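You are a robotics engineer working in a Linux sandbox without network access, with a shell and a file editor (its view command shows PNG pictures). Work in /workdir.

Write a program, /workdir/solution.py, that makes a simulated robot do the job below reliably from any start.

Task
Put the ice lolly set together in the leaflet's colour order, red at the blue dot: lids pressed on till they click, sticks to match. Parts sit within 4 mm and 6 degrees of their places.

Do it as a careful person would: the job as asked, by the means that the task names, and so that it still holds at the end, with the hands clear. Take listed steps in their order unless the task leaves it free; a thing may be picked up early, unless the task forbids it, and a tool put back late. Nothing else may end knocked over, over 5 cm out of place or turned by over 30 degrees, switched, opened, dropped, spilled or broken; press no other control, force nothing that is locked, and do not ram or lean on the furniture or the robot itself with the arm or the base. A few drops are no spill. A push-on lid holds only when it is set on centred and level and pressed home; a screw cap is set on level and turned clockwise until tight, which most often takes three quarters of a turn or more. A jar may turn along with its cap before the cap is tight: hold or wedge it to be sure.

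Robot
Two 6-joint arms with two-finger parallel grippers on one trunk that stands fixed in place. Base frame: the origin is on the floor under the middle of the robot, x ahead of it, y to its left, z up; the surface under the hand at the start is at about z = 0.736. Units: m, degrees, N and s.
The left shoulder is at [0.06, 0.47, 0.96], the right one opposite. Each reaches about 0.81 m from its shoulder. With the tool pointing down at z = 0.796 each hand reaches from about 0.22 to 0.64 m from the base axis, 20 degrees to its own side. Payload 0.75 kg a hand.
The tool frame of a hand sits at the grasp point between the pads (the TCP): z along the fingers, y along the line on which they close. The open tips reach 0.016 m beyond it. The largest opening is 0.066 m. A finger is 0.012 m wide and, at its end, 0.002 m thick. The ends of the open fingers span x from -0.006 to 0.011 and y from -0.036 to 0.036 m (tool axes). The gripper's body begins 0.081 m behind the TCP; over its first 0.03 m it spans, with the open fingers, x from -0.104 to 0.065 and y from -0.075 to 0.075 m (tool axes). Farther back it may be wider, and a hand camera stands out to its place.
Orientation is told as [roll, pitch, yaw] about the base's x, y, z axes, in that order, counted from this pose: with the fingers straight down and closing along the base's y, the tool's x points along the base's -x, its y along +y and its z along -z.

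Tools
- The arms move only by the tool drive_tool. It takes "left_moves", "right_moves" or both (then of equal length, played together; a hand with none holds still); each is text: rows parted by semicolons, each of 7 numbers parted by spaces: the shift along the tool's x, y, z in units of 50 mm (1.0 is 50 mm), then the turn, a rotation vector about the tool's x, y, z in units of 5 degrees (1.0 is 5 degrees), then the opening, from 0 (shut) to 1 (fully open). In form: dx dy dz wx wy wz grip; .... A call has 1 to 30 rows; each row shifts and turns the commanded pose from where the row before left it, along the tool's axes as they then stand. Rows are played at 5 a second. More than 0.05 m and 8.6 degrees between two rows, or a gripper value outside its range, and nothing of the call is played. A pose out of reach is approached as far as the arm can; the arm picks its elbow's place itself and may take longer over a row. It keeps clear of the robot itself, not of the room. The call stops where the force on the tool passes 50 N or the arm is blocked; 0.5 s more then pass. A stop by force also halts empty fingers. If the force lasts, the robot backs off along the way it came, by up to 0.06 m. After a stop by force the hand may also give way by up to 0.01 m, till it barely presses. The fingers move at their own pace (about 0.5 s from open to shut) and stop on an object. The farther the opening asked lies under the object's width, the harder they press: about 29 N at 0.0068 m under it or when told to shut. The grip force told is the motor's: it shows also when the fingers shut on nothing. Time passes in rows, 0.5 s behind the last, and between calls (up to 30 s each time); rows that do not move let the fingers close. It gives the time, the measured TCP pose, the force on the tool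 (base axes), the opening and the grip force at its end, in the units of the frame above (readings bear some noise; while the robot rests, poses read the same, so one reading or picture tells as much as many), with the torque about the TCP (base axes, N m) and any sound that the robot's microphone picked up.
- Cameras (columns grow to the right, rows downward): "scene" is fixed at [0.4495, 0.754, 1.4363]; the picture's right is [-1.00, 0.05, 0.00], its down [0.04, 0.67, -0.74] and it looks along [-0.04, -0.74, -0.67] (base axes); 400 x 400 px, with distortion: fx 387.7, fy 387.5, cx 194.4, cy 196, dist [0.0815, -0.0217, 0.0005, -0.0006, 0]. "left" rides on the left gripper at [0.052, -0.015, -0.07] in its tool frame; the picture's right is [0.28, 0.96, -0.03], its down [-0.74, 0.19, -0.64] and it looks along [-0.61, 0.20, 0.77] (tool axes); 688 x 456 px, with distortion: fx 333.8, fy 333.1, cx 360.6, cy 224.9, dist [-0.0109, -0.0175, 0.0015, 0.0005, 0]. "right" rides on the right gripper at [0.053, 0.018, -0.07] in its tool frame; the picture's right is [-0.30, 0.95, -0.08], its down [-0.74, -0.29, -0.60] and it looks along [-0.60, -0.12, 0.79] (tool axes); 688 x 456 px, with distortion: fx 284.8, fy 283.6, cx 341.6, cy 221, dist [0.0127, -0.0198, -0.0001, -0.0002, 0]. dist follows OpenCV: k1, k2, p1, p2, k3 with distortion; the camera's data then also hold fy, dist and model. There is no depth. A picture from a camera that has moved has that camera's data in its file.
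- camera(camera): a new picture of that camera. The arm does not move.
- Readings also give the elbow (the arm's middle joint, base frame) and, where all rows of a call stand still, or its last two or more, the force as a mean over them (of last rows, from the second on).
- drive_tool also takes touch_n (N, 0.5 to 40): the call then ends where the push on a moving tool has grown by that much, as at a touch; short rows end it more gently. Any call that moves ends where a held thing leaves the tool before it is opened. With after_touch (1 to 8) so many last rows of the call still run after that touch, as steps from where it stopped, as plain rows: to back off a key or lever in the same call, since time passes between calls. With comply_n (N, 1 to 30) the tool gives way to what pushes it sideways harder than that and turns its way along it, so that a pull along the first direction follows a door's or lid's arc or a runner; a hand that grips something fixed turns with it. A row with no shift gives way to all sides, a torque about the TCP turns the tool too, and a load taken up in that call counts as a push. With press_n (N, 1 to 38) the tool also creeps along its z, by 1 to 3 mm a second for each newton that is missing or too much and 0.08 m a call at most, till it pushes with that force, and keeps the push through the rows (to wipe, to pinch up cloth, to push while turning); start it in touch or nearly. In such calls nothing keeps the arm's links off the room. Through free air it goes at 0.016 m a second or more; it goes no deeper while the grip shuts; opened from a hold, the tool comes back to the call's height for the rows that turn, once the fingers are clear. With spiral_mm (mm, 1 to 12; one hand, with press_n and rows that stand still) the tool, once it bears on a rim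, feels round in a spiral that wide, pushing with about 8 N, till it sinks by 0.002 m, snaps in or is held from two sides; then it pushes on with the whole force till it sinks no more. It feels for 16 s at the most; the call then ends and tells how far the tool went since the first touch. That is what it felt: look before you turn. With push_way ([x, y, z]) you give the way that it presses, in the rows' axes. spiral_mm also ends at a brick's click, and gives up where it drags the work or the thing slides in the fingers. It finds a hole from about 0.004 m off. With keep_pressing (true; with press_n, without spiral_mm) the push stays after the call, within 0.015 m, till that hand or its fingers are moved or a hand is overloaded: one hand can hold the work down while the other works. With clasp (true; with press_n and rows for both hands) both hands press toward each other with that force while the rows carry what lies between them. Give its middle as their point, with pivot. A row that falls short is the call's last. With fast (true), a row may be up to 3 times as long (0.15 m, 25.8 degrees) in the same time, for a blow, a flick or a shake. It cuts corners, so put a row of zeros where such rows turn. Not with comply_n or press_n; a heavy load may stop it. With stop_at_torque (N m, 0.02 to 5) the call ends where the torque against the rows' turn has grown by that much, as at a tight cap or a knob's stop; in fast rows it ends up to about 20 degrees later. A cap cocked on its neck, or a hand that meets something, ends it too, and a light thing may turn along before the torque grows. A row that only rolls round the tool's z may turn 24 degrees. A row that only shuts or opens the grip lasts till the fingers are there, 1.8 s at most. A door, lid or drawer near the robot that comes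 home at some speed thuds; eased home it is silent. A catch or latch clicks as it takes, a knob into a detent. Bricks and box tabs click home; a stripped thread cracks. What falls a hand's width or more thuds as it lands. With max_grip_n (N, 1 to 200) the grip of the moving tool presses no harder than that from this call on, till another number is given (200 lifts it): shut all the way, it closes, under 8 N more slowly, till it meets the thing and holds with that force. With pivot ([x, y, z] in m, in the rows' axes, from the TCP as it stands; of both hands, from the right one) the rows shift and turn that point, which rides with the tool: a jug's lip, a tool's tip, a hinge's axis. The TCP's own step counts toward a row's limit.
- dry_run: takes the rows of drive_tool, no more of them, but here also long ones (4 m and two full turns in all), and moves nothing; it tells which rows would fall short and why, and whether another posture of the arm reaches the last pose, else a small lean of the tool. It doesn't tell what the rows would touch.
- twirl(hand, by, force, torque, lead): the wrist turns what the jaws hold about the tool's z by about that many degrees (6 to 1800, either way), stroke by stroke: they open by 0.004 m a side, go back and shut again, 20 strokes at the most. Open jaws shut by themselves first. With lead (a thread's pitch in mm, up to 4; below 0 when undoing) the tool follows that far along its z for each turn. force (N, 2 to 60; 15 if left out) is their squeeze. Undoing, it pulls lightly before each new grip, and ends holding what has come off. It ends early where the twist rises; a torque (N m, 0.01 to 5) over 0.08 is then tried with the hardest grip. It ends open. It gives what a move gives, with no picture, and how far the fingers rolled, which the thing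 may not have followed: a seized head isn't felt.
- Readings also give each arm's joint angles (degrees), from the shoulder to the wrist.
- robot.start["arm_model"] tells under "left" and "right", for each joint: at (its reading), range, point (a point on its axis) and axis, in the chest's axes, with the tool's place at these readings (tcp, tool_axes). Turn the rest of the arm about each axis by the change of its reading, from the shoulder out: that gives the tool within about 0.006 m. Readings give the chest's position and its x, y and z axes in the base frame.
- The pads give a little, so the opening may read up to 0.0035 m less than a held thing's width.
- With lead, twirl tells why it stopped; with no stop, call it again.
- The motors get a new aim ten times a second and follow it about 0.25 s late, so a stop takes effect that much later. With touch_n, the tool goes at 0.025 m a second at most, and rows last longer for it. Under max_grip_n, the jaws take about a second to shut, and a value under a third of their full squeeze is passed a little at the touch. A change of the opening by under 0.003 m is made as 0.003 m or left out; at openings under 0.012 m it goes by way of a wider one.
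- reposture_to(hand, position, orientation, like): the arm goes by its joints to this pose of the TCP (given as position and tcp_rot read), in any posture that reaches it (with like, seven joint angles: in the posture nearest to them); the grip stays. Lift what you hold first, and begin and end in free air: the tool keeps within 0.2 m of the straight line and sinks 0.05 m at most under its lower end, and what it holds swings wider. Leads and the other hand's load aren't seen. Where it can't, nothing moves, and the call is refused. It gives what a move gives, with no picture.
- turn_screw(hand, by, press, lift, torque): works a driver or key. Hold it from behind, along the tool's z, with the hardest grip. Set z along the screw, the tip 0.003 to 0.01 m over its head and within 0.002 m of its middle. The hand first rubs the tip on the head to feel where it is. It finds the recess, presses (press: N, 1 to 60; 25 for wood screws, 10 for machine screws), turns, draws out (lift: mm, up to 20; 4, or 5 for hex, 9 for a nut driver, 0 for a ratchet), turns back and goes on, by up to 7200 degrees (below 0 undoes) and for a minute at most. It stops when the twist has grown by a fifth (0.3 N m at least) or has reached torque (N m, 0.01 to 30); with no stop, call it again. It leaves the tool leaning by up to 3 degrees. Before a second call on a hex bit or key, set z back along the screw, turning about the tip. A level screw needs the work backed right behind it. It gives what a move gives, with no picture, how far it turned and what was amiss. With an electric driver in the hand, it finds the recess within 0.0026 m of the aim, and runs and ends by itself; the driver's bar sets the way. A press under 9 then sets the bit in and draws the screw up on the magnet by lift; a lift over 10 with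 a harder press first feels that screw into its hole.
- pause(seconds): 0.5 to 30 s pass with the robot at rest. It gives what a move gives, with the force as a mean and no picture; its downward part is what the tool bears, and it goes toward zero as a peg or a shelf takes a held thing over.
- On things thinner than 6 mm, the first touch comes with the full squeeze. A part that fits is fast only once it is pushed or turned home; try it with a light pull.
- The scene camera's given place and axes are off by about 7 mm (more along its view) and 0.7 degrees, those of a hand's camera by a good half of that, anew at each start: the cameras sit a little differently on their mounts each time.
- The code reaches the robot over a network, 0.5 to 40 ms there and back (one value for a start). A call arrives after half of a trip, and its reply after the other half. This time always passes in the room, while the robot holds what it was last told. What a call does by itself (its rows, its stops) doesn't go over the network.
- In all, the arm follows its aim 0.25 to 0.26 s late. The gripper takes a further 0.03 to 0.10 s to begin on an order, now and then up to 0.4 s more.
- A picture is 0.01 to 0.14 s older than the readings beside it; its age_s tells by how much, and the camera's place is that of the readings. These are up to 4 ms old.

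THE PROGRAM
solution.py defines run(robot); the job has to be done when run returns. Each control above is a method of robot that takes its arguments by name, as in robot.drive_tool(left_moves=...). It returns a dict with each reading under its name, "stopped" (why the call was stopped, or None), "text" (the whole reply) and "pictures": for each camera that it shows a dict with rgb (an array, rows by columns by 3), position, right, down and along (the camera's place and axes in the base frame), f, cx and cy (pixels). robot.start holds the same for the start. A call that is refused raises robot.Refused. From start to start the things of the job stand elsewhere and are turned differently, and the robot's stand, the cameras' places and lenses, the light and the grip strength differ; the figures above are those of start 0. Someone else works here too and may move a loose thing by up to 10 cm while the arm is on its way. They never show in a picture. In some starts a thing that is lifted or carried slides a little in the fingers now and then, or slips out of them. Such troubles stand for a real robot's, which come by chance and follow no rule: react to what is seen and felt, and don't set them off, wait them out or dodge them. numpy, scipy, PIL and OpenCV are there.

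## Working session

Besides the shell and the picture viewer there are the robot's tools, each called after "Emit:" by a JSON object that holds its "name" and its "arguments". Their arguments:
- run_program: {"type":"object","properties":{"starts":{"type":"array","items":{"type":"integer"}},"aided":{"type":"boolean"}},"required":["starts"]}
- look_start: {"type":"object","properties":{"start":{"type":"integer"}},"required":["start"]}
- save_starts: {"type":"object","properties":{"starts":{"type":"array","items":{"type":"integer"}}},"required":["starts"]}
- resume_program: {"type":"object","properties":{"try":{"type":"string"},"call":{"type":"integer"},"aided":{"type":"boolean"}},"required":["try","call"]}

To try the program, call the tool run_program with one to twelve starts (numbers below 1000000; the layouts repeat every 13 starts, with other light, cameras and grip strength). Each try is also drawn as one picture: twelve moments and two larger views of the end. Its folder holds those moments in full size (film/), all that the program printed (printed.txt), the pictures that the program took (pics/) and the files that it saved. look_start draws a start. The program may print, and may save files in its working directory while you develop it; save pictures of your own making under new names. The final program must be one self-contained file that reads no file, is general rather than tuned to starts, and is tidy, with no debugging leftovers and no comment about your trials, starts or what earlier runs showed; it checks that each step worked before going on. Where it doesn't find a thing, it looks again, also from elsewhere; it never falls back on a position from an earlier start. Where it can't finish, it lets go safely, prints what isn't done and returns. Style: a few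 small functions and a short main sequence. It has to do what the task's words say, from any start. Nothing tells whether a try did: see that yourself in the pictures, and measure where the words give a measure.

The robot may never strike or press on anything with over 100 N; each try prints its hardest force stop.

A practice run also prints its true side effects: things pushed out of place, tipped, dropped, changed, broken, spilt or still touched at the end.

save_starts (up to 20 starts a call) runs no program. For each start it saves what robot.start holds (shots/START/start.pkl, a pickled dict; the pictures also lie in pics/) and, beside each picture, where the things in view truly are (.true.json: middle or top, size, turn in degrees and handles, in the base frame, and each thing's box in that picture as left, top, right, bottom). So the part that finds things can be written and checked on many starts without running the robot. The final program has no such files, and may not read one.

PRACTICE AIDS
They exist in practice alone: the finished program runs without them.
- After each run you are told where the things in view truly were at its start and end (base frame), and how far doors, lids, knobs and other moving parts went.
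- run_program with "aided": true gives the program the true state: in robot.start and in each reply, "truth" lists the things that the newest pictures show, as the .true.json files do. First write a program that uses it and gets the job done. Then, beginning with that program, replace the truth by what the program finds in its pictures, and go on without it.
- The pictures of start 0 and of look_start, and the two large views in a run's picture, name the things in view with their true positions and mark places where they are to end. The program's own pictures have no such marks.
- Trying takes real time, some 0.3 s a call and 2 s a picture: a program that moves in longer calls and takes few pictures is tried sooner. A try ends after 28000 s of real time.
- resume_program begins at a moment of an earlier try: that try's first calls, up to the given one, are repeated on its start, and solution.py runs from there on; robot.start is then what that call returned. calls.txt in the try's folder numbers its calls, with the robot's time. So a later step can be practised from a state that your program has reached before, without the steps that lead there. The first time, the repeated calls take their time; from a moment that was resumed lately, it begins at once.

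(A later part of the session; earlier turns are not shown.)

```bash
cd /workdir && cat src/p1_geom.py src/p2_vision.py src/p3_arm.py
```

```text
"""Assemble the ice lolly set: moulds into the stand, lids onto the moulds, sticks through the lids.

The hand cameras fit edge models to the things. One Kalman filter holds the things' poses and the
errors of both arms. Grasps, views and paths are searched against these models.
"""
import contextlib
import functools
import itertools
import math
import re
from collections import namedtuple

import cv2
import numpy as np
from numpy.linalg import inv, norm
from scipy.ndimage import binary_fill_holes
from scipy.spatial.transform import Rotation

MM, DEG = 1e-3, math.pi / 180
RNG = np.random.default_rng(0)


# ---------------------------------------------------------------- poses

def twist(v):
    """Pose from a shift and a rotation vector."""
    pose = np.eye(4)
    pose[:3, :3], pose[:3, 3] = cv2.Rodrigues(np.array(v[3:], float))[0], v[:3]
    return pose


def untwist(pose):
    return np.r_[pose[:3, 3], Rotation.from_matrix(pose[:3, :3]).as_rotvec()]


def shift(x=0, y=0, z=0):
    return np.array([[1, 0, 0, x], [0, 1, 0, y], [0, 0, 1, z], [0, 0, 0, 1.0]])


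def turn(x=0, y=0, z=0):
    return twist((0, 0, 0, x, y, z))


def carry(pose, points):
    return points @ pose[:3, :3].T + pose[:3, 3]


def rigid(pose):
    """The pose without the scale that the set's frames carry."""
    return pose / np.r_[norm(pose[:3, :3], axis=0), 1]


def unscaled(pose):
    """A scaled pose in a camera's frame as the rigid one that gives the same picture."""
    return np.vstack([pose[:3] / norm(pose[:3, 0]), pose[3]])


def spread(*values):
    """Standard deviations of a pose: three in mm, then three in degrees."""
    return np.array(values) * np.repeat([MM, DEG], 3)


# ---------------------------------------------------------------- shapes

def ring(length, width, z, radius=0, at=(0, 0)):
    """Corners of a level rectangle, from mm to m."""
    corners = []
    for quarter, signs in enumerate([(1, 1), (-1, 1), (-1, -1), (1, -1)]):
        centre = np.add(at, np.multiply(signs, (length / 2 - radius, width / 2 - radius)))
        for angle in (np.linspace(0, 90, 4 if radius else 1) + 90 * quarter) * DEG:
            corners.append([*(centre + radius * np.array([math.cos(angle), math.sin(angle)])), z])
    return np.array(corners) * MM


def block(length, width, bottom, top, radius=0, at=(0, 0)):
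    return ring(length, width, bottom, radius, at), ring(length, width, top, radius, at)


class Shape:
    """Convex solids, each spanned by two rings, less convex holes; sampled along its edges."""

    def __init__(self, solids, holes=(), step=2.0):
        pieces = [*solids, *holes]
        faces = 2 + max(len(low) for low, _ in pieces)
        planes, lines = [], []
        for low, high in pieces:
            cap = np.cross(low[1] - low[0], low[2] - low[1])
            normals = np.vstack([np.cross(np.roll(low, -1, 0) - low, high - low), cap, cap])
            points = np.vstack([low, low[0], high[0]])
            outward = np.sign(((points - (low + high).mean(0) / 2) * normals).sum(1))
            normals *= (outward / norm(normals, axis=1))[:, None]
            planes.append(np.resize(np.c_[normals, (normals * points).sum(1)], (faces, 4)))
            lines += [*zip(low, np.roll(low, -1, 0)), *zip(high, np.roll(high, -1, 0)), *zip(low, high)]
        self.normals, self.offsets = np.array(planes)[..., :3], np.array(planes)[..., 3]
        self.solids, self.corners = len(solids), np.vstack([np.vstack(solid) for solid in solids])
        self.low, self.high = self.corners.min(0), self.corners.max(0)
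        self.centre, self.radius = (self.low + self.high) / 2, norm(self.high - self.low) / 2
        starts, ends = np.swapaxes(lines, 0, 1)
        lengths = norm(ends - starts, axis=1)
        counts = np.round(lengths / (step * MM)).astype(int)
        self.edge = np.repeat(np.arange(len(lines)), counts)
        along = np.concatenate([(np.arange(count) + 0.5) / max(count, 1) for count in counts])
        self.points = starts[self.edge] + (ends - starts)[self.edge] * along[:, None]
        self.tangents = ((ends - starts) / lengths[:, None])[self.edge]

    def cast(self, pose, rays):
        """Depth and surface normal at which rays from the origin first meet the shape at pose."""
        back = inv(pose)
        slope = self.normals @ (back[:3, :3] @ rays.T) + 1e-12
        reach = (self.offsets - self.normals @ back[:3, 3])[..., None] / slope
        ahead, behind = np.where(slope < 0, reach, -np.inf), np.where(slope > 0, reach, np.inf)
        enter, leave = ahead.max(1), behind.min(1)
        solid = np.arange(len(enter))[:, None] < self.solids
        depth = np.where(solid, enter, leave)
        inside = (depth[:, None] + 1e-7 > enter) & (depth[:, None] + 1e-7 < leave)
        real = inside[:, :self.solids].any(1) & ~inside[:, self.solids:].any(1) & (enter < leave) & (depth > 0)
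        piece, ray = np.where(real, depth, np.inf).argmin(0), np.arange(len(rays))
        face = np.where(solid, ahead.argmax(1), behind.argmin(1))[piece, ray]
        normals = self.normals[piece, face] * np.where(solid[piece], 1, -1)
        return np.where(real[piece, ray], depth[piece, ray], np.inf), normals @ rigid(pose)[:3, :3].T

    def distance(self, points, limit):
        """How near the points come to the solids, up to limit."""
        points = points[((points > self.low - limit) & (points < self.high + limit)).all(1)]
        heights = self.normals[:self.solids] @ points.T - self.offsets[:self.solids, :, None]
        return heights.max(1).min(initial=limit)


def clearance(bodies, obstacles, limit):
    """Smallest gap, up to limit, between two lists of (shape, pose)."""
    for (shape, pose), (other, other_pose) in itertools.product(bodies, obstacles):
        between = inv(pose) @ other_pose
        if norm(carry(between, other.centre) - shape.centre) < shape.radius + 1.1 * other.radius + limit:
            limit = shape.distance(carry(between, other.points), limit)
            limit = other.distance(carry(inv(between), shape.points), limit)
    return limit


def stick_face(y):
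    half = [(10.9, 66), (11.65, 97), (10.7, 102.8), (8.15, 105.7), (4.1, 107.6)]
    return np.array([(x, y, z) for x, z in half + [(-x, z) for x, z in half[::-1]]]) * MM


@functools.lru_cache
def hand_shape(opening, camera_y):
    """Fingers, rail, bracket, camera and wrist in the tool frame; the arguments are in whole mm."""
    sections = [(13, 2.5, 16), (50, 24, -41), (62, 28, -66), (56, 40, -82)]
    solids = [block(52, 148, -106, -81, at=(4, 0)), block(86, 48, -140, -85, at=(-63, 0)),
              block(44, 30, -104, -75, at=(42, camera_y)), block(60, 72, -230, -104)]
    for side in (1, -1):
        rings = [ring(wide, thick, z, at=(2, side * (opening + thick) / 2)) for wide, thick, z in sections]
        solids += zip(rings[1:], rings)
    return Shape(solids, step=6)


WINDOWS = [(k - 1.5) * 69.95 for k in range(4)]
SLOTS = [(k - 1.5) * 50 for k in range(4)]
SHAPES = {
    'stand': Shape([block(292, 80, 3.9, 4), block(291.6, 50.1, 44.6, 50.1)]
                   + [block(6, 50.1, 4, 44.6, at=(x, 0)) for x in (-142.8, 142.8)],
                   [block(45.2, 25.2, 44.5, 50.101, at=(x, 0)) for x in WINDOWS], step=4),
    'holder': Shape([block(200, 60, 1, 8), block(200, 28, 8, 38)], step=4),
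    'mould': Shape([(ring(42, 22, 0, 3), ring(46, 26, 85, 3.8))], [(ring(36, 16, 3), ring(40, 20, 85.001))]),
    'lid': Shape([block(54, 34, 6, 17), block(38.5, 18.6, 0, 6.1)],
                 [block(48.2, 28, 10.1, 17.001), block(12.7, 4.45, -0.001, 10.101)], step=1.5),
    'stick': Shape([block(11.8, 3.2, 0, 66.1), (stick_face(-3.75), stick_face(3.75))], step=1.5),
}
FOREARM = Shape([block(70, 70, -30, 300)], step=20)
TRUNK = Shape([block(400, 1100, 0, 860, at=(-30, 0))], step=40)
TABLE = Shape([block(3000, 3000, -300, 0)], step=3000)


# ---------------------------------------------------------------- pictures

CHANNELS = {'red': (1, -0.5, -0.5), 'yellow': (0.5, 0.5, -1), 'green': (-0.5, 1, -0.5), 'blue': (-0.7, -0.3, 1),
            'wood': (0.9, 0.1, -1)}
HUES = {'red': (0, 18, 0.45), 'yellow': (50, 13, 0.38), 'green': (122, 35, 0.34), 'blue': (215, 25, 0.5),
        'wood': (31, 11, 0.34)}
COLOURS = ('red', 'yellow', 'green', 'blue')
Edges = namedtuple('Edges', 'pixels normals motion lines sizes sort worth')
CREASE, RIM, FAINT = range(3)
Fit = namedtuple('Fit', 'move information quality count')


def camera_pose(picture):
    pose = shift(*picture['position'])
    pose[:3, :3] = Rotation.from_matrix(np.array([picture['right'], picture['down'], picture['along']]).T).as_matrix()
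    return pose


def sample(image, pixels):
    pixels = pixels.astype(np.float32)
    return cv2.remap(image, pixels[..., 0], pixels[..., 1], cv2.INTER_LINEAR, borderMode=cv2.BORDER_REPLICATE)


class View:
    """A white-balanced picture with its lens, the camera's pose and how both arms stood."""

    def __init__(self, picture, arm):
        self.arm, self.pose, self.read = arm, arm.camera(), arm.read
        self.hand, self.other_arm = arm.hand(), arm.other.bodies(load=False)
        self.focal = np.array([picture['f'], picture.get('fy', picture['f'])])
        self.middle = np.array([picture['cx'], picture['cy']])
        self.lens = picture.get('dist', np.zeros(5))
        rgb = np.ascontiguousarray(picture['rgb'], np.uint8)
        patches = cv2.resize(rgb, None, fx=0.2, fy=0.2, interpolation=cv2.INTER_AREA).reshape(-1, 3)
        grey = patches[(patches.min(1) > 0.6 * patches.max(1)) & (patches.min(1) > 20) & (patches.max(1) < 250)]
        self.rgb = cv2.transform(rgb, np.diag(grey.mean() / grey.mean(0))) if len(grey) else rgb
        self.size = np.array(rgb.shape[1::-1])
        self.masks = {}

    def project(self, points):
        """Pixels of points in the camera's frame, and which of them lie in the picture."""
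        x, y = np.moveaxis(points[..., :2] / np.maximum(points[..., 2:], 1e-3), -1, 0)
        (k1, k2, p1, p2, k3), r = self.lens, np.minimum(x * x + y * y, 3)
        gain = 1 + r * (k1 + r * (k2 + r * k3))
        bent = np.stack([x * gain + 2 * p1 * x * y + p2 * (r + 2 * x * x),
                         y * gain + 2 * p2 * x * y + p1 * (r + 2 * y * y)], -1)
        pixels = bent * self.focal + self.middle
        return pixels, (points[..., 2] > 0.02) & (pixels > 4).all(-1) & (pixels < self.size - 5).all(-1)

    def open_sky(self):
        """One where the camera's own hand is not in the way, else zero."""
        pixels = np.moveaxis(np.mgrid[4:self.size[1]:8, 4:self.size[0]:8][::-1], 0, -1)
        rays = np.c_[(pixels.reshape(-1, 2) - self.middle) / self.focal, np.ones(pixels[..., 0].size)]
        free = np.isinf(self.hand.cast(inv(self.arm.mount()), rays)[0]).reshape(pixels.shape[:2])
        return cv2.resize(np.uint8(free), tuple(self.size))

    def locate(self, points, pose=None):
        """The pixels of a grid of points of the room, and how well each is in sight, from 0 to 1."""
        rays = carry(inv(self.pose if pose is None else pose), points)
        pixels, inside = self.project(rays)
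        return pixels, inside * np.minimum(1, 0.38 / norm(rays, axis=2)) ** 3 * sample(self.open_sky, pixels)

    def sight(self, points, pose=None):
        return self.locate(points[None], pose)[1][0]

    def votes(self, colour, points):
        """How much speaks for the colour at a grid of points of the room, and how much could."""
        pixels, sight = self.locate(points)
        return np.array([self.tint(colour, pixels) * sight, sight])

    def channels(self, colour):
        """An image with one channel for a thing's creases and one that is bright within its outline."""
        if colour == 'white':
            return np.float32(cv2.merge([functools.reduce(cv2.min, cv2.split(self.rgb))] * 2))
        return cv2.transform(np.float32(self.rgb), np.float32([(0.5, 0.5, 0.5), CHANNELS[colour]]))

    def tint(self, colour, pixels):
        """How far the pixels have the colour, from 0 to 1. White counts as far as it outshines what is round it."""
        if colour not in self.masks:
            soft = cv2.GaussianBlur(np.float32(self.rgb), (0, 0), 0.7)
            hue, saturation, value = cv2.split(cv2.cvtColor(soft, cv2.COLOR_RGB2HSV))
            if colour == 'white':
                mask = (saturation < 0.3) * np.clip(value / (cv2.blur(value, (81, 81)) + 5) - 0.6, 0, 1)
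            else:
                middle, width, full = HUES[colour]
                strength = np.minimum(2 * saturation / full - 1, saturation * value / 10 - 0.6)
                mask = (abs((hue - middle + 180) % 360 - 180) < width) * np.clip(strength, 0, 1)
            self.masks[colour] = np.uint8(255 * mask)
        return sample(self.masks[colour], pixels) / 255


def first_hit(bodies, rays):
    """Depth at which each ray from the origin meets any of the bodies."""
    depth = np.full(len(rays), np.inf)
    for shape, pose in bodies:
        near = norm(np.cross(rays, carry(pose, shape.centre)), axis=1) < 1.1 * shape.radius * norm(rays, axis=1)
        if near.any():
            depth[near] = np.minimum(depth[near], shape.cast(pose, rays[near])[0])
    return depth


def outline(view, part, pose, alike, others):
    """The edges that a part at pose (camera frame) must show; normals point to the darker side."""
    shape = part.shape
    points = carry(pose, shape.points)
    across, far = np.cross(points, shape.tangents @ rigid(pose)[:3, :3].T), norm(points, axis=1)
    index = np.flatnonzero(view.project(points)[1] & (norm(across, axis=1) > 0.25 * far))
    points, across, slack = points[index], across[index], 1.5 * MM / far[index]
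    across *= (far[index] / norm(across, axis=1) / view.focal[0])[:, None]
    (one, one_normal), (two, two_normal) = (shape.cast(pose, points + k * across) for k in (0.05, -0.05))
    rim = np.isinf(one) != np.isinf(two)
    light = [np.where(np.isinf(depth), -9, normal @ view.pose[2, :3] - 0.1 * (depth > other + slack))
             for depth, normal, other in ((one, one_normal, two), (two, two_normal, one))]
    across *= np.where(light[0] > light[1], -1, 1)[:, None]
    turning = ((one_normal - two_normal) * across).sum(1) * (light[1] - light[0])
    ridge, cliff = ((one_normal * two_normal).sum(1) < 0.5) & (turning > 0), (one > two + 2 * slack) | (two > one + 2 * slack)
    broad = np.isfinite(shape.cast(pose, points - 1.2 * across)[0] + shape.cast(pose, points + 1.2 * across)[0])
    top = np.maximum(*light) > 0.5
    keep = rim | ((ridge | cliff) & top & broad & (abs(np.minimum(one, two) - 1) < slack) & (part.kind != 'stick'))
    worth = np.where(top & cliff if part.kind == 'mould' else rim, 1, 0.4)
    index, points, across, rim, worth, slack = (values[keep] for values in (index, points, across, rim, worth, slack))
    keep = np.minimum(*(first_hit(alike + others, points + k * across) for k in (2, -2))) > 1 - 2 * slack
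    sort = np.where(rim, np.where(np.isfinite(first_hit(alike, points + 2 * across)), FAINT, RIM), CREASE)
< truncated lines 297-302 >
...len(index), 1, 1)), -points[:, :2] / points[:, 2:]]) @ pose[:3, :3]
    motion = np.dstack([pull, np.cross(shape.points[index, None], pull)]) * sizes[:, None, None]
    return Edges(pixels, normals, motion, shape.edge[index], sizes, sort, np.where(sort == FAINT, 0.25, worth))


def contrasts(image, edges, reach):
    """Contrast across each edge sample, every half pixel within reach, relative to a clear edge."""
    offsets = np.arange(-reach - 1.5, reach + 1.6, 0.5)
    lines = edges.pixels[:, None] + offsets[:, None] * edges.normals[:, None]
    along = (edges.normals[:, ::-1] * (1, -1))[:, None]
    profile = sum(sample(image, lines + k * along) for k in (-1.2, 0, 1.2)) / 3
    falls = cv2.filter2D(profile, -1, np.float32([[1, 2, 2, 0, -2, -2, -1]]) / 5)[:, 3:-3]
    fall = np.choose(edges.sort[:, None], [falls[..., 0], falls[..., 1], 0.7 * norm(falls, axis=2)])
    return fall / max(7.0, 0.2 * np.percentile(fall.max(1), 80))


def edge_distances(image, bins):
    """For each of so many directions: how far every pixel lies from an edge that darkens that way."""
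    soft = cv2.GaussianBlur(image, (0, 0), 0.7)
    dx, dy = cv2.Sobel(soft, -1, 1, 0), cv2.Sobel(soft, -1, 0, 1)
    floor = max(22.0, 0.2 * np.percentile(np.hypot(dx, dy), 99))
    rows, columns = np.nonzero(cv2.Canny(np.int16(dx), np.int16(dy), 0.8 * floor, floor, L2gradient=True))
    angles, maps = np.arctan2(-dy[rows, columns], -dx[rows, columns]), np.ones((bins, *image.shape), np.uint8)
    for k, blank in enumerate(maps):
        blank[rows, columns] = np.cos(angles - 2 * math.pi * k / bins) < 0.88
    return np.array([cv2.distanceTransform(blank, cv2.DIST_L2, 3) for blank in maps]).clip(0, 100)


def coarse_move(image, edges, move, covariance):
    """The move within the covariance that lays most samples on edges, by a narrowing random search."""
    some, root = RNG.permutation(np.flatnonzero(edges.sort != FAINT))[:100], np.linalg.cholesky(covariance)
    motion, pixels = edges.motion[some] @ root, edges.pixels[some]
    reach = min(3 * norm(motion, axis=2).max() + 5, 100)
    low, high = np.int32(np.maximum(pixels.min(0) - reach, 0)), np.int32(pixels.max(0) + reach)
    maps = np.vstack([edge_distances(channel, 12) for channel in cv2.split(image[low[1]:high[1], low[0]:high[0]])])
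    bins = np.rint(np.arctan2(*edges.normals[some].T[::-1]) * 6 / math.pi).astype(int) % 12 + 12 * edges.sort[some]
    pixels = pixels - low - edges.motion[some] @ move
    mean, cloud, weights = np.linalg.solve(root, move), np.eye(6), edges.worth[some]
    for count in (2000, 1000) + (500,) * 8:
        scatter = np.linalg.cholesky(cloud)
        blur = max(1, 0.3 * norm(motion @ scatter, axis=(1, 2)).mean())
        trials = np.vstack([mean, mean + RNG.standard_normal((count, 6)) @ scatter.T])
        at = np.rint(pixels + np.tensordot(trials, motion, (1, 2))).astype(int).clip(0, np.array(maps.shape[:0:-1]) - 1)
        hits = 1 / (1 + (maps[bins, at[..., 1], at[..., 0]] / blur) ** 2) @ weights / weights.sum()
        best = trials[np.argsort(0.003 * (trials ** 2).sum(1) - hits)[:25]]
        mean, cloud = best[0], np.cov(best.T) + 0.05 * cloud
        if blur == 1:
            break
    return root @ mean


def fine_fit(image, edges, move, covariance, reach):
    """Robust least squares on the nearest edges. Blur may fatten the thing; each line has a small error of its own."""
    fall = contrasts(image, edges, reach + 1)
    offsets = np.arange(-reach - 0.5, reach + 0.6, 0.5)
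    peak = (fall[:, 1:-1] >= fall[:, :-2]) & (fall[:, 1:-1] > fall[:, 2:])
    score = peak * np.sqrt(np.maximum(fall[:, 1:-1], 0)) * np.exp(-(offsets / reach) ** 2)
    rows, at = np.arange(len(fall)), score.argmax(1)
    before, top, after = (fall[rows, at + k] for k in range(3))
    found = offsets[at] + 0.25 * (before - after) / np.minimum(before - 2 * top + after, -1e-6)
    trust = peak[rows, at] * np.clip(1.5 * top - 0.5, 0, 1)
    noise = 0.3 ** 2 + np.bincount(edges.lines)[edges.lines] * (0.15 ** 2 + (0.07 * MM * edges.sizes) ** 2)
    slopes = np.c_[np.einsum('ij,ijk->ik', edges.normals, edges.motion), np.ones(len(rows))]
    wanted = found + slopes[:, :6] @ move
    prior = np.pad(inv(covariance), (0, 1)) + np.diag([0] * 6 + [0.4 ** -2])
    move, tolerance = np.r_[move, 0], 0.7 + 0.15 * MM * edges.sizes
    for width in (reach, reach / 2, 1, 1, 1):
        weights = trust / noise / (1 + ((wanted - slopes @ move) / (width * tolerance)) ** 2) ** 2
        information = slopes.T @ (slopes * weights[:, None]) + prior
        move = np.linalg.solve(information, slopes.T @ (weights * wanted))
    quality = np.average(trust * (abs(wanted - slopes @ move) < 1.2 * tolerance), weights=edges.worth)
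    return Fit(move[:6], inv(inv(information)[:6, :6]), quality, len(rows))


def match(view, part, pose, covariance, bodies):
    """Fit the part's edges near pose (camera frame). None where too little of it is in view."""
    image, fit, move = view.channels(part.colour), None, np.zeros(6)
    for reach in (0, 3, 2):
        edges = outline(view, part, pose @ twist(move), *bodies)
        if edges.worth[edges.sort != FAINT].sum() < 22:
            return None
        if reach:
            fit = fine_fit(image, edges, move, covariance, reach)
        move = fit.move if reach else coarse_move(image, edges, move, covariance)
    tint = view.tint(part.colour, (edges.pixels - edges.normals)[None]).mean()
    return fit._replace(quality=fit.quality * min(1, 3 * tint))


# ---------------------------------------------------------------- arms

UPPER_ARM, FOREARM_LENGTH, HAND_LENGTH, FULL_OPENING = (0.05955, 0, 0.3), 0.3, 0.1997, 0.066
LOWEST = np.array([-100, -70, 27, -172, 14, -172]) * DEG
HIGHEST = np.array([100, 67.5, 150, 172, 122, 172]) * DEG
MARGIN = np.array([5, 2.2, 6, 4, 6, 4]) * DEG
PARKED = np.array([0, -5, 90, 0, 90, 0]) * DEG
FRICTION = np.array([0.08, 0.8, 0.45, 0.12, 0.25, 0.2]) * DEG
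STIFFNESS = np.array([120, 265, 265, 35, 140, 35])
PLAY = np.array([0.12, 0.15, 0.15, 0.15, 0.25, 0.15]) * DEG


class Trouble(Exception):
    """A step did not work."""


class Belief:
    """A Kalman filter over small errors. Each owner reads its own slot of x."""

    def __init__(self):
        self.x, self.covariance = np.zeros(0), np.zeros((0, 0))

    def add(self, deviations):
        grow = (0, len(deviations))
        slot = slice(len(self.x), len(self.x) + grow[1])
        self.x, self.covariance = np.pad(self.x, grow), np.pad(self.covariance, grow)
        self.loosen(slot, deviations)
        return slot

    def state(self):
        return self.x.copy(), self.covariance.copy()

    def restore(self, state):
        self.x, self.covariance = (array.copy() for array in state)

    def loosen(self, slot, deviations):
        self.covariance[slot, slot] += np.diag(np.square(deviations))

    def forget(self, slot, deviations, keep=0.0):
        self.x[slot] *= keep
        self.covariance[slot] *= keep
        self.covariance[:, slot] *= keep
        self.loosen(slot, np.multiply(deviations, math.sqrt(1 - keep ** 2)))

    def slopes(self, function, slots):
        """How the pose that the function gives changes with each error in the slots."""
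        back, slopes = inv(function()), np.zeros((6, len(self.x)))
        for k in {k for slot in slots for k in range(slot.start, slot.stop)}:
            self.x[k] += 1e-6
            change = back @ function()
            self.x[k] -= 1e-6
            slopes[:, k] = np.r_[change[:3, 3], change[2, 1], change[0, 2], change[1, 0]] / 1e-6
        return slopes

    def update(self, slopes, covariance, fit):
        gain = self.covariance @ slopes.T @ inv(covariance)
        self.x += gain @ fit.move
        self.covariance -= gain @ (covariance - inv(fit.information)) @ gain.T
        self.covariance = (self.covariance + self.covariance.T) / 2


class Arm:
    """One arm. Joint angles are true ones, except `read` (from the motors) and `aim` (sent to them)."""

    def __init__(self, scene, side):
        self.scene, self.side, self.belief, self.other = scene, side, scene.belief, None
        self.shoulder = np.array([0.06, 0.47 if side == 'left' else -0.47, 0.96])
        self.offsets = self.belief.add(np.array([1.2, 0.7, 0.7, 2.5, 1.2, 3]) * DEG)
        self.play = self.belief.add(PLAY)
        self.mount_error = self.belief.add(spread(2.5, 2.5, 2.5, 0.45, 0.45, 0.45))
        self.slots = [self.offsets, self.play, self.mount_error, scene.slot]
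        self.reply, self.first_picture = scene.robot.start, scene.robot.start['pictures'][side]
        self.nominal_mount = inv(self.reading()) @ camera_pose(self.first_picture)
        self.aim = self.read = self.solve(self.reading(), np.inf)
        self.opening, self.sag = FULL_OPENING, np.zeros(6)

    def elbow(self, q):
        return shift(*self.shoulder) @ turn(z=q[0]) @ turn(y=q[1]) @ shift(*UPPER_ARM) @ turn(y=q[2])

    def tool(self, q=None):
        q = self.joints() if q is None else q
        return self.elbow(q) @ shift(z=FOREARM_LENGTH) @ turn(z=q[3]) @ turn(y=q[4]) @ turn(z=q[5]) @ shift(z=HAND_LENGTH)

    def solve(self, pose, slack=0.0):
        """Joint angles for a tool pose; None if they pass the limits by more than so many margins."""
        x, y, z = pose[:3, 3] - HAND_LENGTH * pose[:3, 2] - self.shoulder
        upper, span = math.hypot(*UPPER_ARM), math.hypot(x, y, z)
        if slack < np.inf and not 0.1 < span < upper + FOREARM_LENGTH:
            return None
        near, far = (math.acos(min(1, (a * a + span * span - b * b) / (2 * a * span)))
                     for a, b in ((upper, FOREARM_LENGTH), (FOREARM_LENGTH, upper)))
        waist, pitch = math.atan2(y, x), math.atan2(math.hypot(x, y), z)
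        shoulder = pitch - near - math.atan2(UPPER_ARM[0], UPPER_ARM[2])
        wrist = turn(y=-pitch - far) @ turn(z=-waist) @ pose
        q = np.array([waist, shoulder, pitch + far - shoulder, math.atan2(wrist[1, 2], wrist[0, 2]),
                      math.atan2(math.hypot(*wrist[2, :2]), wrist[2, 2]), math.atan2(wrist[2, 1], -wrist[2, 0])])
        read = q - self.belief.x[self.offsets]
        return q if (np.maximum(LOWEST - read, read - HIGHEST) < slack * MARGIN).all() else None

    def reach(self, pose):
        if (q := self.solve(pose, 1)) is None:
            raise Trouble(f'the {self.side} arm cannot reach there')
        return q

    def slopes(self, point):
        """How a point of the tool frame moves with each joint."""
        q = self.joints()
        return np.array([carry(self.tool(q + step) - self.tool(q), point) for step in np.eye(6) * 1e-6]).T / 1e-6

    def get(self, name):
        return self.reply[f'{self.side}_{name}']

    def reading(self):
        roll, pitch, yaw = np.array(self.get('tcp_rot')) * DEG
        return shift(*self.get('position')) @ turn(z=yaw) @ turn(y=pitch) @ turn(x=roll) @ turn(y=math.pi)

    def note(self, read):
        """Take new readings. The play in the joints changes as they move."""
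        travel = abs(read - self.read).max()
        self.belief.forget(self.play, PLAY, math.exp(-travel / (20 * DEG) - min(travel / (3 * DEG), 0.05)))
        self.read = read

    @contextlib.contextmanager
    def as_at(self, read):
        """Think of the arm as it stood when an earlier picture was taken."""
        now = self.read
        self.note(read)
        yield
        self.note(now)

    def joints(self):
        return self.read + self.belief.x[self.offsets] + self.belief.x[self.play]

    def mount(self):
        return self.nominal_mount @ twist(self.belief.x[self.mount_error])

    def camera(self):
        return self.tool() @ self.mount()

    def pose(self):
        """The frame of what the hand holds."""
        return self.tool() @ self.scene.scaling()

    def hand(self, opening=None):
        return hand_shape(round((opening or self.get('width')) / MM), round(self.nominal_mount[1, 3] / MM))

    def load(self):
        return next((part for part in self.scene.parts if part.parent is self), None)

    def bodies(self, q=None, opening=None, load=True):
        q = self.joints() if q is None else q
        tool, part = self.tool(q), load and self.load()
        held = [(part.shape, tool @ self.scene.scaling() @ part.local())] if part else []
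        return [(self.hand(opening), tool), (FOREARM, self.elbow(q))] + held

    def send(self, aims):
        """Play one row for each aim. Tells whether that went without a stop or a click."""
        for first in range(0, len(aims), 30):
            poses = [self.tool(q) for q in [self.aim, *aims[first:first + 30]]]
            steps = [untwist(inv(a) @ b) / spread(50, 50, 50, 5, 5, 5) for a, b in zip(poses, poses[1:])]
            rows = ';'.join(' '.join(f'{v:.5f}' for v in (*step, self.opening / FULL_OPENING)) for step in steps)
            reply = self.scene.robot.drive_tool(**{f'{self.side}_moves': rows})
            for arm in (self, self.other):
                arm.reply = reply
                arm.note(arm.solve(arm.reading(), np.inf))
            self.aim = aims[first:first + 30][-1].copy()
            if reply['stopped'] or abs(self.aim - self.read).max() > 12 * DEG:
                self.aim = self.read
            if re.search('heard:.*(snap|click)', reply['text']):
                self.scene.clicks += 1
                return False
            if self.aim is self.read:
                return False
        return True

    def follow(self, path, learn=True):
        """Go through joint angles, each moving joint aimed ahead by its friction and its sag."""
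        bias, start = self.joints() - self.read, self.read
        at, aim, aims = start, self.aim, []
        for q in path:
            moving = abs(q - bias - at) > 0.1 * FRICTION + 0.01 * DEG
            aim = np.where(moving, q - bias + self.sag + np.sign(q - bias - at) * FRICTION, aim)
            at = np.where(moving, q - bias, at)
            aims += self.between(aims[-1] if aims else self.aim, aim, 0.04)
        done = self.send(aims)
        if done and learn:
            self.sag = np.clip(self.sag + 0.5 * (at != start) * (at - self.read), -3 * DEG, 3 * DEG)
        return done

    def relax(self, lean=0):
        """Aim each joint at where it stands, so that friction holds it; with lean, just short of moving that way."""
        self.send(self.between(self.aim, self.read + self.sag + np.multiply(lean, FRICTION), 0.04))

    def between(self, start, end, step=0.028):
        """Joint angles from start (left out) to end, at most a step apart at the tool."""
        poses = [self.tool(q) for q in np.linspace(start, end, 5)]
        moves = np.array([untwist(inv(a) @ b) for a, b in zip(poses, poses[1:])])
        length = 4 * max(norm(moves[:, :3], axis=1).max(), 0.3 * norm(moves[:, 3:], axis=1).max())
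        return list(np.linspace(start, end, 2 + int(length / step))[1:])

    def grip(self, opening):
        self.opening = min(opening, FULL_OPENING)
        self.send([self.aim] * 3)
```

```bash
cd /workdir && cat src/p4_scene.py src/p5_paths.py src/p6_find.py
```

```text
# ---------------------------------------------------------------- the scene

PICTURE_ERROR = spread(0.03, 0.03, 0.03, 0.02, 0.02, 0.02)
DIMLY_SEEN, SEEN, PLAINLY_SEEN = 0.48, 0.6, 0.68
CREPT, NUDGED, SLIPPED = spread(0.2, 0.2, 0.2, 0.2, 0.2, 0.2), spread(5, 5, 4, 6, 6, 6), spread(5, 0.5, 5, 2, 7, 2)


class Part:
    """A thing whose pose is parent @ joint @ error @ offset. Without a parent its place is unknown."""

    def __init__(self, scene, kind, colour):
        self.scene, self.kind, self.colour, self.shape, self.belief = scene, kind, colour, SHAPES[kind], scene.belief
        self.slot = self.belief.add(np.zeros(6))
        self.parent, self.joint, self.offset, self.play = None, np.eye(4), np.eye(4), np.zeros(6)
        self.goal, self.last_seen, self.tries, self.clicked, self.done = None, None, 0, False, False

    def __str__(self):
        return f'{self.colour} {self.kind}'

    def attach(self, parent, joint, offset, play):
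        self.parent, self.joint, self.offset, self.play = parent, joint, offset, play
        self.belief.forget(self.slot, play)

    def doubt(self, nudged):
        """Allow for a creep or a nudge since the last look. A seated part stays within its play."""
        if isinstance(self.parent, Part):
            self.belief.forget(self.slot, self.play, 0 if nudged else 0.98)
        elif nudged:
            self.belief.loosen(self.slot, SLIPPED if isinstance(self.parent, Arm) else np.minimum(NUDGED, 4 * self.play))
        else:
            self.belief.loosen(self.slot, np.minimum(CREPT, 0.2 * self.play))

    def lose(self):
        self.last_seen, self.parent, self.done = self.centre(), None, False

    def local(self):
        return self.joint @ twist(self.belief.x[self.slot]) @ self.offset

    def pose(self):
        return self.parent.pose() @ self.local()

    def centre(self):
        return carry(self.pose(), self.shape.centre)

    @property
    def slots(self):
        return [self.slot] + self.parent.slots

    def chain(self):
        """The parts that this one sits in, from the lowest up, and itself."""
        return (self.parent.chain() if isinstance(self.parent, Part) else []) + [self]

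    def root(self):
        return self.chain()[0].parent

    def lid(self):
        return next((lid for lid in self.scene.lids.values() if lid.parent is self), None)


class Scene:
    """The table, as the parent of all that stands on it, with the things and the arms."""

    def __init__(self, robot):
        self.robot, self.belief = robot, Belief()
        self.slot = self.belief.add([0.05, 0.01])
        self.slots = [self.slot]
        self.arms = left, right = Arm(self, 'left'), Arm(self, 'right')
        left.other, right.other = right, left
        self.stand, self.holder = Part(self, 'stand', 'white'), Part(self, 'holder', 'wood')
        self.moulds = [Part(self, 'mould', 'white') for _ in WINDOWS]
        self.lids, self.sticks = ({colour: Part(self, kind, colour) for colour in COLOURS} for kind in ('lid', 'stick'))
        self.parts = [self.stand, self.holder, *self.moulds, *self.lids.values(), *self.sticks.values()]
        self.leaflet, self.order = (Shape([(ring(400, 1000, 0), ring(200, 1000, 300, at=(100, 0)))], step=20), shift(0.81, 0, 0.74)), []
        self.unseen, self.clicks = [], 0

    def scale(self):
        return math.exp(self.belief.x[self.slot][0])

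    def scaling(self):
        return np.diag([self.scale()] * 3 + [1])

    def pose(self):
        return shift(z=0.738 + self.belief.x[self.slot][1]) @ self.scaling()

    def placed(self):
        return [part for part in self.parts if part.root()]

    def obstacles(self, ignored=None):
        """All that the arms must keep clear of, apart from each other; the table comes first."""
        things = [(part.shape, part.pose()) for part in self.parts if part.root() is self and ignored not in part.chain()]
        return [(TABLE, self.pose()), (TRUNK, np.eye(4)), self.leaflet] + self.unseen + things

    def snap(self, arm):
        return View(self.robot.camera(camera=arm.side)['pictures'][arm.side], arm)

    def around(self, view, part):
        """The bodies near a part in a view's frame: those of its own colour, and the others."""
        back = inv(view.pose)
        alike, others = [], [(view.hand, inv(view.arm.mount()))]
        others += [(shape, back @ pose) for shape, pose in view.other_arm]
        for other in self.placed():
            if other is not part:
                (alike if other.colour == part.colour else others).append((other.shape, back @ other.pose()))
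        (alike if part.colour == 'white' else others).append((self.leaflet[0], back @ self.leaflet[1]))
        return alike, others

    def measure(self, view, part, least=SEEN):
        """Fit a part in a view and learn from a good fit. Returns the share of its edges found; nan if it is out of sight."""
        with view.arm.as_at(view.read):
            view.pose = view.arm.camera()
            slopes = self.belief.slopes(lambda: unscaled(inv(view.arm.camera()) @ part.pose()), part.slots + view.arm.slots)
            covariance = slopes @ self.belief.covariance @ slopes.T + np.diag(PICTURE_ERROR ** 2)
            fit = match(view, part, inv(view.pose) @ part.pose(), covariance, self.around(view, part))
            FITS.append((view, part, fit, fit and fit.move @ np.linalg.solve(covariance, fit.move))) #dbg
            if fit is None:
                return np.nan
            quality = fit.quality * (fit.move @ np.linalg.solve(covariance, fit.move) < 40)
            if quality >= least:
                self.belief.update(slopes, covariance, fit)
                view.pose = view.arm.camera()
            return quality

    def track(self, views, part):
        """Follow a part in new views, in which it has either stayed or been nudged.

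        Returns the greatest share of its edges that a view shows; nan if it is out of sight.
        """
        before, shares, states = self.belief.state(), [], []
        for nudged, bonus in ((False, 0.07), (True, 0)):
            self.belief.restore(before)
            part.doubt(nudged)
            shares.append([self.measure(view, part, SEEN - bonus) + bonus for view in views])
            states.append(self.belief.state())
        greatest = np.fmax.reduce(shares, 1, initial=np.nan)
        best = np.argmax(np.nan_to_num(shares, nan=0.5).sum(1) * (greatest >= SEEN))
        if best: log('  nudged', part) #dbg
        self.belief.restore(states[best])
        return greatest[best]

    def look(self, arms, *parts):
        """Take a picture with each arm and follow the parts, what they sit in and their lids."""
        views = [self.snap(arm) for arm in arms]
        seen = {link: self.track(views, link) for part in parts for link in (part.lid() or part).chain()}
        report(self) #dbg
        return seen


# ---------------------------------------------------------------- paths and viewpoints

HOVER = 0.0015


def strain(q):
    """How awkward a posture is."""
    return (np.maximum(0, np.maximum(LOWEST - q, q - HIGHEST) / (15 * DEG) + 1) ** 2).sum() + 0.1 * (q[3] ** 2 + 0.3 * q[5] ** 2)


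def raised(arm, q):
    """A posture and others that lie ever higher over it."""
    lifts = np.array([(-10, 0), (-14, 12), (-25, 0), (-32, 20), (-50, 20), (-60, 40)]) * DEG
    straight = [arm.solve(shift(z=height) @ arm.tool(q)) for height in (0.04, 0.08)]
    swung = [np.clip(q + np.r_[0, lift, 0, 0, 0], np.minimum(q, LOWEST), np.maximum(q, HIGHEST)) for lift in lifts]
    return [tuple(via) for via in (q, *straight, *swung) if via is not None]


def route(arm, goal, margin=0.03):
    """A free path to the goal, with the hand raised on the way as far as needed; None if there is none."""
    obstacles, start = arm.scene.obstacles() + arm.other.bodies(), arm.joints()
    ends = [(arm.tool(q)[:3, 3], clearance(arm.bodies(q), obstacles, margin)) for q in (start, goal)]

    def clear(q):
        needed = min(margin, *(gap - 0.002 + 5 * margin * norm(arm.tool(q)[:3, 3] - place) for place, gap in ends))
        return clearance(arm.bodies(q), obstacles, margin) >= needed and arm.tool(q)[0, 3] > 0.15

    @functools.lru_cache
    def free(a, b):
        return all(clear(q) for q in arm.between(a, b, margin))

    up, down = raised(arm, start), raised(arm, goal)
    ceiling = [(TABLE, shift(z=0.13) @ arm.scene.pose())] * int(norm((ends[0][0] - ends[1][0])[:2]) > 0.05)
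    up_cost, down_cost = ([k + 10 * (clearance(arm.bodies(q), ceiling, 0) < 0) for k, q in enumerate(vias)] for vias in (up, down))
    pairs = sorted(np.ndindex(len(up), len(down)), key=lambda pair: up_cost[pair[0]] + down_cost[pair[1]])
    for middle, (i, j) in itertools.product(([], [tuple(PARKED)]), pairs):
        stops = [up[0], up[i], *middle, down[j], down[0]]
        legs = [leg for leg in zip(stops, stops[1:]) if leg[0] != leg[1]]
        if all(free(*leg) for leg in sorted(legs, key=lambda leg: norm(np.subtract(*leg)))):
            return [q for leg in legs for q in arm.between(*leg)]
    return None


def travel(arm, goal):
    """Go to the goal through free air; the other arm makes room if it has to and holds nothing."""
    if goal is None:
        raise Trouble(f'the {arm.side} arm cannot reach there')
    if abs(goal - arm.joints()).max() < 2 * DEG:
        return
    path = clearance(arm.bodies(goal), arm.other.bodies(), 0.03) > 0.025 and route(arm, goal)
    if not path and not arm.other.load():
        arm.other.follow(route(arm.other, PARKED) or [])
    if not path and clearance(arm.bodies(goal), arm.other.bodies(), 0.03) > 0.015:
        path = route(arm, goal) or route(arm, goal, 0.018) or route(arm, goal, 0.008)
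    if not (path and arm.follow(path)):
        raise Trouble(f'the {arm.side} arm has no free way')


def nudge(arm, step, learn=True):
    """Turn the joints by a little."""
    if len(arm.between(arm.joints(), arm.joints() + step)) > 2 or not arm.follow([arm.joints() + step], learn):
        raise Trouble(f'the {arm.side} arm is not where it should be')


def glide(arm, pose, step=0.005, learn=True):
    """Move the tool to a pose in a straight line."""
    start = arm.tool()
    move = untwist(inv(start) @ pose)
    shares = np.linspace(0, 1, 2 + int(norm(move[:3]) / step))[1:]
    if not arm.follow([arm.reach(start @ twist(share * move)) for share in shares], learn):
        raise Trouble(f'the {arm.side} arm was stopped')


def settle(arm, pose, point, tolerance, leeway=0.0015):
    """Nudge the sticky joints till a point (tool frame) is near where the pose puts it; leeway is for its height."""
    for attempt in range(12):
        q, slopes, error = arm.joints(), arm.slopes(point), carry(pose, point) - carry(arm.tool(), point)
        step, patience = arm.reach(pose) - q, 1 + attempt / 8
        step[3:] *= abs(step[3:]) > 0.8 * DEG * patience
        log('   settle', error / MM, step / DEG) #dbg
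        if not step[3:].any() and norm(error / (tolerance, tolerance, leeway)) < patience:
            return
        step[:3] = np.linalg.solve(slopes[:, :3], error - slopes[:, 3:] @ step[3:])
        step[:3] *= abs(step[:3]) * norm(slopes[:, :3], axis=0) > tolerance / 2
        nudge(arm, step)


def trim(arm, point, target, tolerance):
    """Sink a point (tool frame) to just over a target, from where the shoulder alone will bring it there.

    Only the light joints steer. Tells whether the point was there already.
    """
    for attempt in range(30):
        slopes, error = arm.slopes(point), target - carry(arm.tool(), point)
        aside = np.eye(3) - np.outer(slopes[:, 1] / slopes[2, 1], (0, 0, 1))
        joints = max(([0, 1, 3], [0, 1, 4]), key=lambda joints: abs(np.linalg.det(slopes[:, joints])))
        step, miss = np.zeros(6), norm(aside @ error)
        log('   trim', error / MM, '%.2f' % (miss / MM)) #dbg
        if error[2] > -0.2 * MM or (miss < tolerance * (1 + attempt / 20) and error[2] > -2 * HOVER):
            return attempt == 0 or error[2] > -0.2 * MM
        step[joints] = np.linalg.solve(slopes[:, joints], error)
        sink = (step[1] + HOVER / slopes[2, 1]) * 0.6 * (error[2] < -2 * HOVER)
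        step *= norm(aside @ slopes, axis=0) * abs(step) > 0.6 * tolerance
        step[1] = max(sink, 0)
        nudge(arm, step)
    return False


def viewpoint(arm, points, distance, cost, elevations, avoid):
    """The cheapest posture from which the hand camera sees the points; None if there is none."""
    centre, back, options = points.mean(0), turn(x=-20 * DEG) @ inv(arm.mount()), []
    for azimuth, elevation, far in itertools.product(range(0, 360, 20), elevations, (distance, 1.3 * distance)):
        eye = shift(*centre) @ turn(z=azimuth * DEG) @ turn(y=(90 + elevation) * DEG) @ shift(z=-far)
        for roll in range(0, 360, 30):
            q = arm.solve(eye @ turn(z=roll * DEG) @ back)
            if q is not None and q[4] > 25 * DEG:
                options.append((strain(q) + 2 * far / distance + cost(q, eye), q, eye[:3, 3]))
    obstacles, best, best_cost = arm.scene.obstacles() + avoid, None, np.inf
    for value, q, eye in sorted(options, key=lambda option: option[0]):
        if value > best_cost:
            break
        if clearance(arm.bodies(q, FULL_OPENING), obstacles, 0.03) >= 0.03 and arm.tool(q)[0, 3] > 0.2:
            bodies = [(shape, shift(*-eye) @ pose) for shape, pose in obstacles if shape is not TABLE]
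            value += 8 * (first_hit(bodies, points - eye) < 0.97).mean()
            if value < best_cost:
                best, best_cost = q, value
    return best


def next_view(arm, places, views):
    """A posture, unlike the earlier ones, that shows the places which have been seen least."""
    lens, mount = View(arm.first_picture, arm), arm.mount()
    earlier = np.array([view.read for view in views if view.arm is arm] or [PARKED])
    need = 0.45 ** sum((view.sight(places) for view in views), np.zeros(len(places)))
    nearby = norm(places[:, None] - places, axis=2) < 0.11

    def cost(q, eye):
        novelty = min(2.2, norm((q - earlier) * (2, 1, 1, 1.3, 1, 0.8), axis=1).min())
        return -1.5 * novelty - 8 * lens.sight(places, arm.tool(q) @ mount) @ need / need.sum()

    target = places[np.argmax(nearby @ need * RNG.uniform(0.7, 1, len(places)))]
    return viewpoint(arm, target[None], 0.3, cost, (55, 70, 85), arm.other.bodies(PARKED))


def survey(arm, places, count, earlier):
    """So many new views of these places, taken from above all that may stand there unseen."""
    views, arm.scene.unseen = [], [(TABLE, shift(z=0.87))]
    for _ in range(count):
        with contextlib.suppress(Trouble):
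            travel(arm.other, PARKED)
            travel(arm, next_view(arm, places, earlier + views))
            if arm.opening:
                arm.grip(0)
            views.append(arm.scene.snap(arm))
    arm.scene.unseen = []
    return views


# ---------------------------------------------------------------- finding things

CELL = 0.0025
GRID = np.moveaxis(np.mgrid[0.17:0.85:CELL, -0.56:0.65:CELL], 0, -1)
ON_SIDE, ON_END, UPSIDE_DOWN = turn(x=90 * DEG), turn(y=90 * DEG), turn(x=math.pi)
RESTS = {'stand': [np.eye(4)], 'holder': [np.eye(4)], 'stick': [ON_SIDE, np.eye(4), ON_END],
         'mould': [np.eye(4), ON_SIDE, ON_END, UPSIDE_DOWN], 'lid': [np.eye(4), UPSIDE_DOWN, ON_SIDE, ON_END]}
SEAT_PLAY = {'mould': spread(0.7, 0.7, 1.5, 2, 2, 1.5), 'lid': spread(0.5, 0.5, 2, 2, 2, 1.5),
             'stick': spread(1, 1, 1.5, 2, 2, 4)}


def resting(shape, rotation):
    """The shape so turned, with its middle over the origin and its lowest point on the ground."""
    corners = carry(rotation, shape.corners)
    return shift(*-carry(rotation, shape.centre)[:2], -corners[:, 2].min()) @ rotation


def colour_map(views, colour, height):
    """For each cell of the table: the share of views that show the colour at that height over it."""
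    points = np.dstack([GRID, np.full(GRID.shape[:2], height)])
    ayes, votes = sum(view.votes(colour, points) for view in views)
    return ayes / (votes + 0.5)


def peaks(image, count):
    """The highest local maxima of a map."""
    found = np.argwhere((image > 0.06) & (image >= cv2.dilate(image, np.ones((15, 15)))))
    return sorted(map(tuple, found), key=lambda cell: -image[cell])[:count]


def top_face(scene, shape, rest):
    """The height of a resting shape, and a filter that answers to its top as seen from above."""
    top, span = carry(rest, shape.corners)[:, 2].max(), int(shape.radius / CELL) + 10
    cells = np.moveaxis(np.mgrid[-span:span + 1, -span:span + 1], 0, -1) * CELL
    rays = np.c_[cells.reshape(-1, 2), np.full((2 * span + 1) ** 2, -10)]
    face = (shape.cast(shift(z=-10) @ scene.scaling() @ shift(z=-top) @ rest, rays)[0] < 1.0008).reshape(cells.shape[:2])
    face = face if shape is SHAPES['mould'] else binary_fill_holes(face)
    near, far = (cv2.dilate(np.uint8(face), np.ones((size, size))) for size in (3, 13))
    around = (far - near) * (1 + 4 * binary_fill_holes(face))
    return top, np.float32(face / face.sum() - around / around.sum())


def spots(scene, part, rest, views):
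    """Places and yaws at which the part's top stands out in its colour, the likeliest first."""
    top, face = top_face(scene, part.shape, rest)
    share = colour_map(views, part.colour, carry(scene.pose(), np.array([0, 0, top - 0.001]))[2])
    taken = np.zeros(share.shape, np.uint8)
    for shape, pose in [scene.leaflet] + [(p.shape, p.pose()) for p in scene.placed() if p.colour == part.colour]:
        cells = np.int32((carry(pose, shape.corners)[:, :2] - GRID[0, 0]) / CELL)
        cv2.fillConvexPoly(taken, cv2.convexHull(cells[:, ::-1]), 1)
    yaws, middle = np.arange(0, 180, 15), (len(face) // 2,) * 2
    scores = np.array([cv2.filter2D(share, -1, cv2.warpAffine(face, cv2.getRotationMatrix2D(middle, int(yaw), 1), face.shape))
                       for yaw in yaws])
    best = scores.max(0) * (1 - taken)
    return [(GRID[i, j] / scene.scale(), yaw * DEG) for i, j in peaks(best, 6) for yaw in yaws[np.argsort(-scores[:, i, j])[:3]]]


def guesses(scene, part, views):
    """Ways to attach a part that are worth a trial."""
    if part.goal and part.goal.parent.root() is scene:
        yield *part.goal[:3], 2 * SEAT_PLAY[part.kind]
    if part.kind == 'stick' and scene.holder.parent:
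        for y, x in itertools.product((0, -16, 16), SLOTS):
            yield scene.holder, shift(x * MM, y * MM, 8 * MM), np.eye(4), SEAT_PLAY['stick'] * (3 if y else 1)
    doubt = max(5, 0.1 * part.shape.radius / MM)
    for rotation in RESTS[part.kind]:
        rest, lying = resting(part.shape, rotation), abs(rotation[2, 2]) < 0.5
        tilt = 2 if lying else 0.1
        for (spot, yaw), flip in itertools.product(spots(scene, part, rest, views), (0, math.pi)[:1 + lying]):
            yield scene, shift(*spot), turn(z=yaw + flip) @ rest, spread(doubt, doubt, 0.2 + tilt / 2, tilt, tilt, 7)


def clearest(scene, part, views):
    """The views that show most of the part, the best first."""
    points, scores = carry(part.pose(), part.shape.points[::len(part.shape.points) // 40]), []
    for view in views:
        rays = carry(inv(view.pose), points)
        sight = ((view.sight(points) > 0.1) & (first_hit(sum(scene.around(view, part), []), rays) > 0.97)).mean()
        scores.append((sight > 0.35) * sight ** 3 * view.focal[0] / norm(rays.mean(0)))
    return [views[k] for k in np.argsort(scores)[::-1] if scores[k]]


def agreement(scene, part, views):
    """The share of its edges that the clearest views show of a part where it is attached; zero if they disagree."""
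    ayes, noes = [], []
    for view in clearest(scene, part, views)[:5]:
        least = SEEN if ayes else PLAINLY_SEEN
        if len(noes) < 2 and (share := scene.measure(view, part, least)) >= 0:
            (ayes if share >= least else noes).append(share)
    twins = [other for other in scene.placed() if other.kind == part.kind and norm(other.centre() - part.centre()) < 0.015]
    return np.mean(ayes + noes) if len(noes) < 2 and len(ayes) >= 2 + len(noes) and len(twins) == 1 else 0


def orient(scene, views):
    """Turn the stand's frame so that the blue dot lies at its -x end. Tells whether the dot is clear."""
    dot = np.dstack([*np.mgrid[128:133:2, 29:34:2], np.full((3, 3), 4)]) * MM
    seen = [sum(view.votes('blue', carry(scene.stand.pose(), dot * (end, end, 1)))[0].mean() for view in views) for end in (-1, 1)]
    log(' dot', np.array(seen)) #dbg
    scene.stand.offset = scene.stand.offset @ turn(z=math.pi * np.argmax(seen))
    return max(seen) > 0.5 + 3 * min(seen)


def find(scene, part, views):
    """Search the views for a part, and attach it in the way that fits them best. Tells whether it was found."""
    before, best, found = scene.belief.state(), 0, None
    for guess in guesses(scene, part, views):
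        part.attach(*guess)
        if (share := agreement(scene, part, views)) > best + 0.02:
            best, found = share, (guess, scene.belief.state())
        scene.belief.restore(before)
        part.parent = None
        if best > 0.82:
            break
    if found:
        part.attach(*found[0])
        scene.belief.restore(found[1])
    DEV['share'] = best #dbg
    return bool(found)


def calibrate(scene, views):
    """Find the stand and, from all views of it, the errors of the arms. Tells whether most views agree."""
    doubts = scene.belief.covariance.copy()
    if not find(scene, scene.stand, views):
        return False
    for again in (False, True):
        if again:
            scene.belief.covariance = doubts
            scene.belief.loosen(scene.stand.slot, spread(20, 20, 0.1, 0.1, 0.1, 5))
        votes = [(view.arm, scene.measure(view, scene.stand, 0.7) >= 0.7) for view in clearest(scene, scene.stand, views)]
    for view in views:
        with view.arm.as_at(view.read):
            view.pose = view.arm.camera()
    agreed = all(votes.count((arm, True)) >= max(3, 2 * votes.count((arm, False))) for arm in scene.arms)
    return agreed and orient(scene, views)


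def read_leaflet(scene, views):
    """Find the row of four colours in the leaflet's view from above: it gives their order and the board's place."""
    height, rows = 0.054, []
    maps = [cv2.GaussianBlur(colour_map(views, colour, scene.pose()[2, 3] + height), (0, 0), 2) for colour in COLOURS]
    for cells in itertools.product(*(peaks(share * (GRID[..., 0] > 0.58), 8) for share in maps)):
        order = sorted(range(4), key=lambda k: -cells[k][1])
        steps = np.diff([GRID[cells[k]] for k in order], axis=0)
        if abs(steps - steps.mean(0)).max() < 0.008 and 0.024 < norm(steps.mean(0)) < 0.034:
            rows.append((min(share[cell] for share, cell in zip(maps, cells)), order, cells))
    if not rows or max(rows)[0] < 0.25 or 0 not in (max(rows)[1][0], max(rows)[1][-1]):
        return False
    _, order, cells = max(rows)
    step, middle = np.polyfit(np.arange(4) - 1.5, [GRID[cells[k]] for k in order], 1)
    width = 14.4 * norm(step) / MM
    board = Shape([(ring(width, 200, 0, at=(0, 100)), ring(width, 10, 280, at=(0, 167)))], step=15)
    foot = shift(-4.55 * norm(step), -height / math.tan(60 * DEG))
    scene.leaflet = board, shift(*middle, scene.pose()[2, 3]) @ turn(z=math.atan2(step[1], step[0])) @ foot
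    scene.order = [COLOURS[k] for k in (order if order[0] == 0 else order[::-1])]
    return True
```

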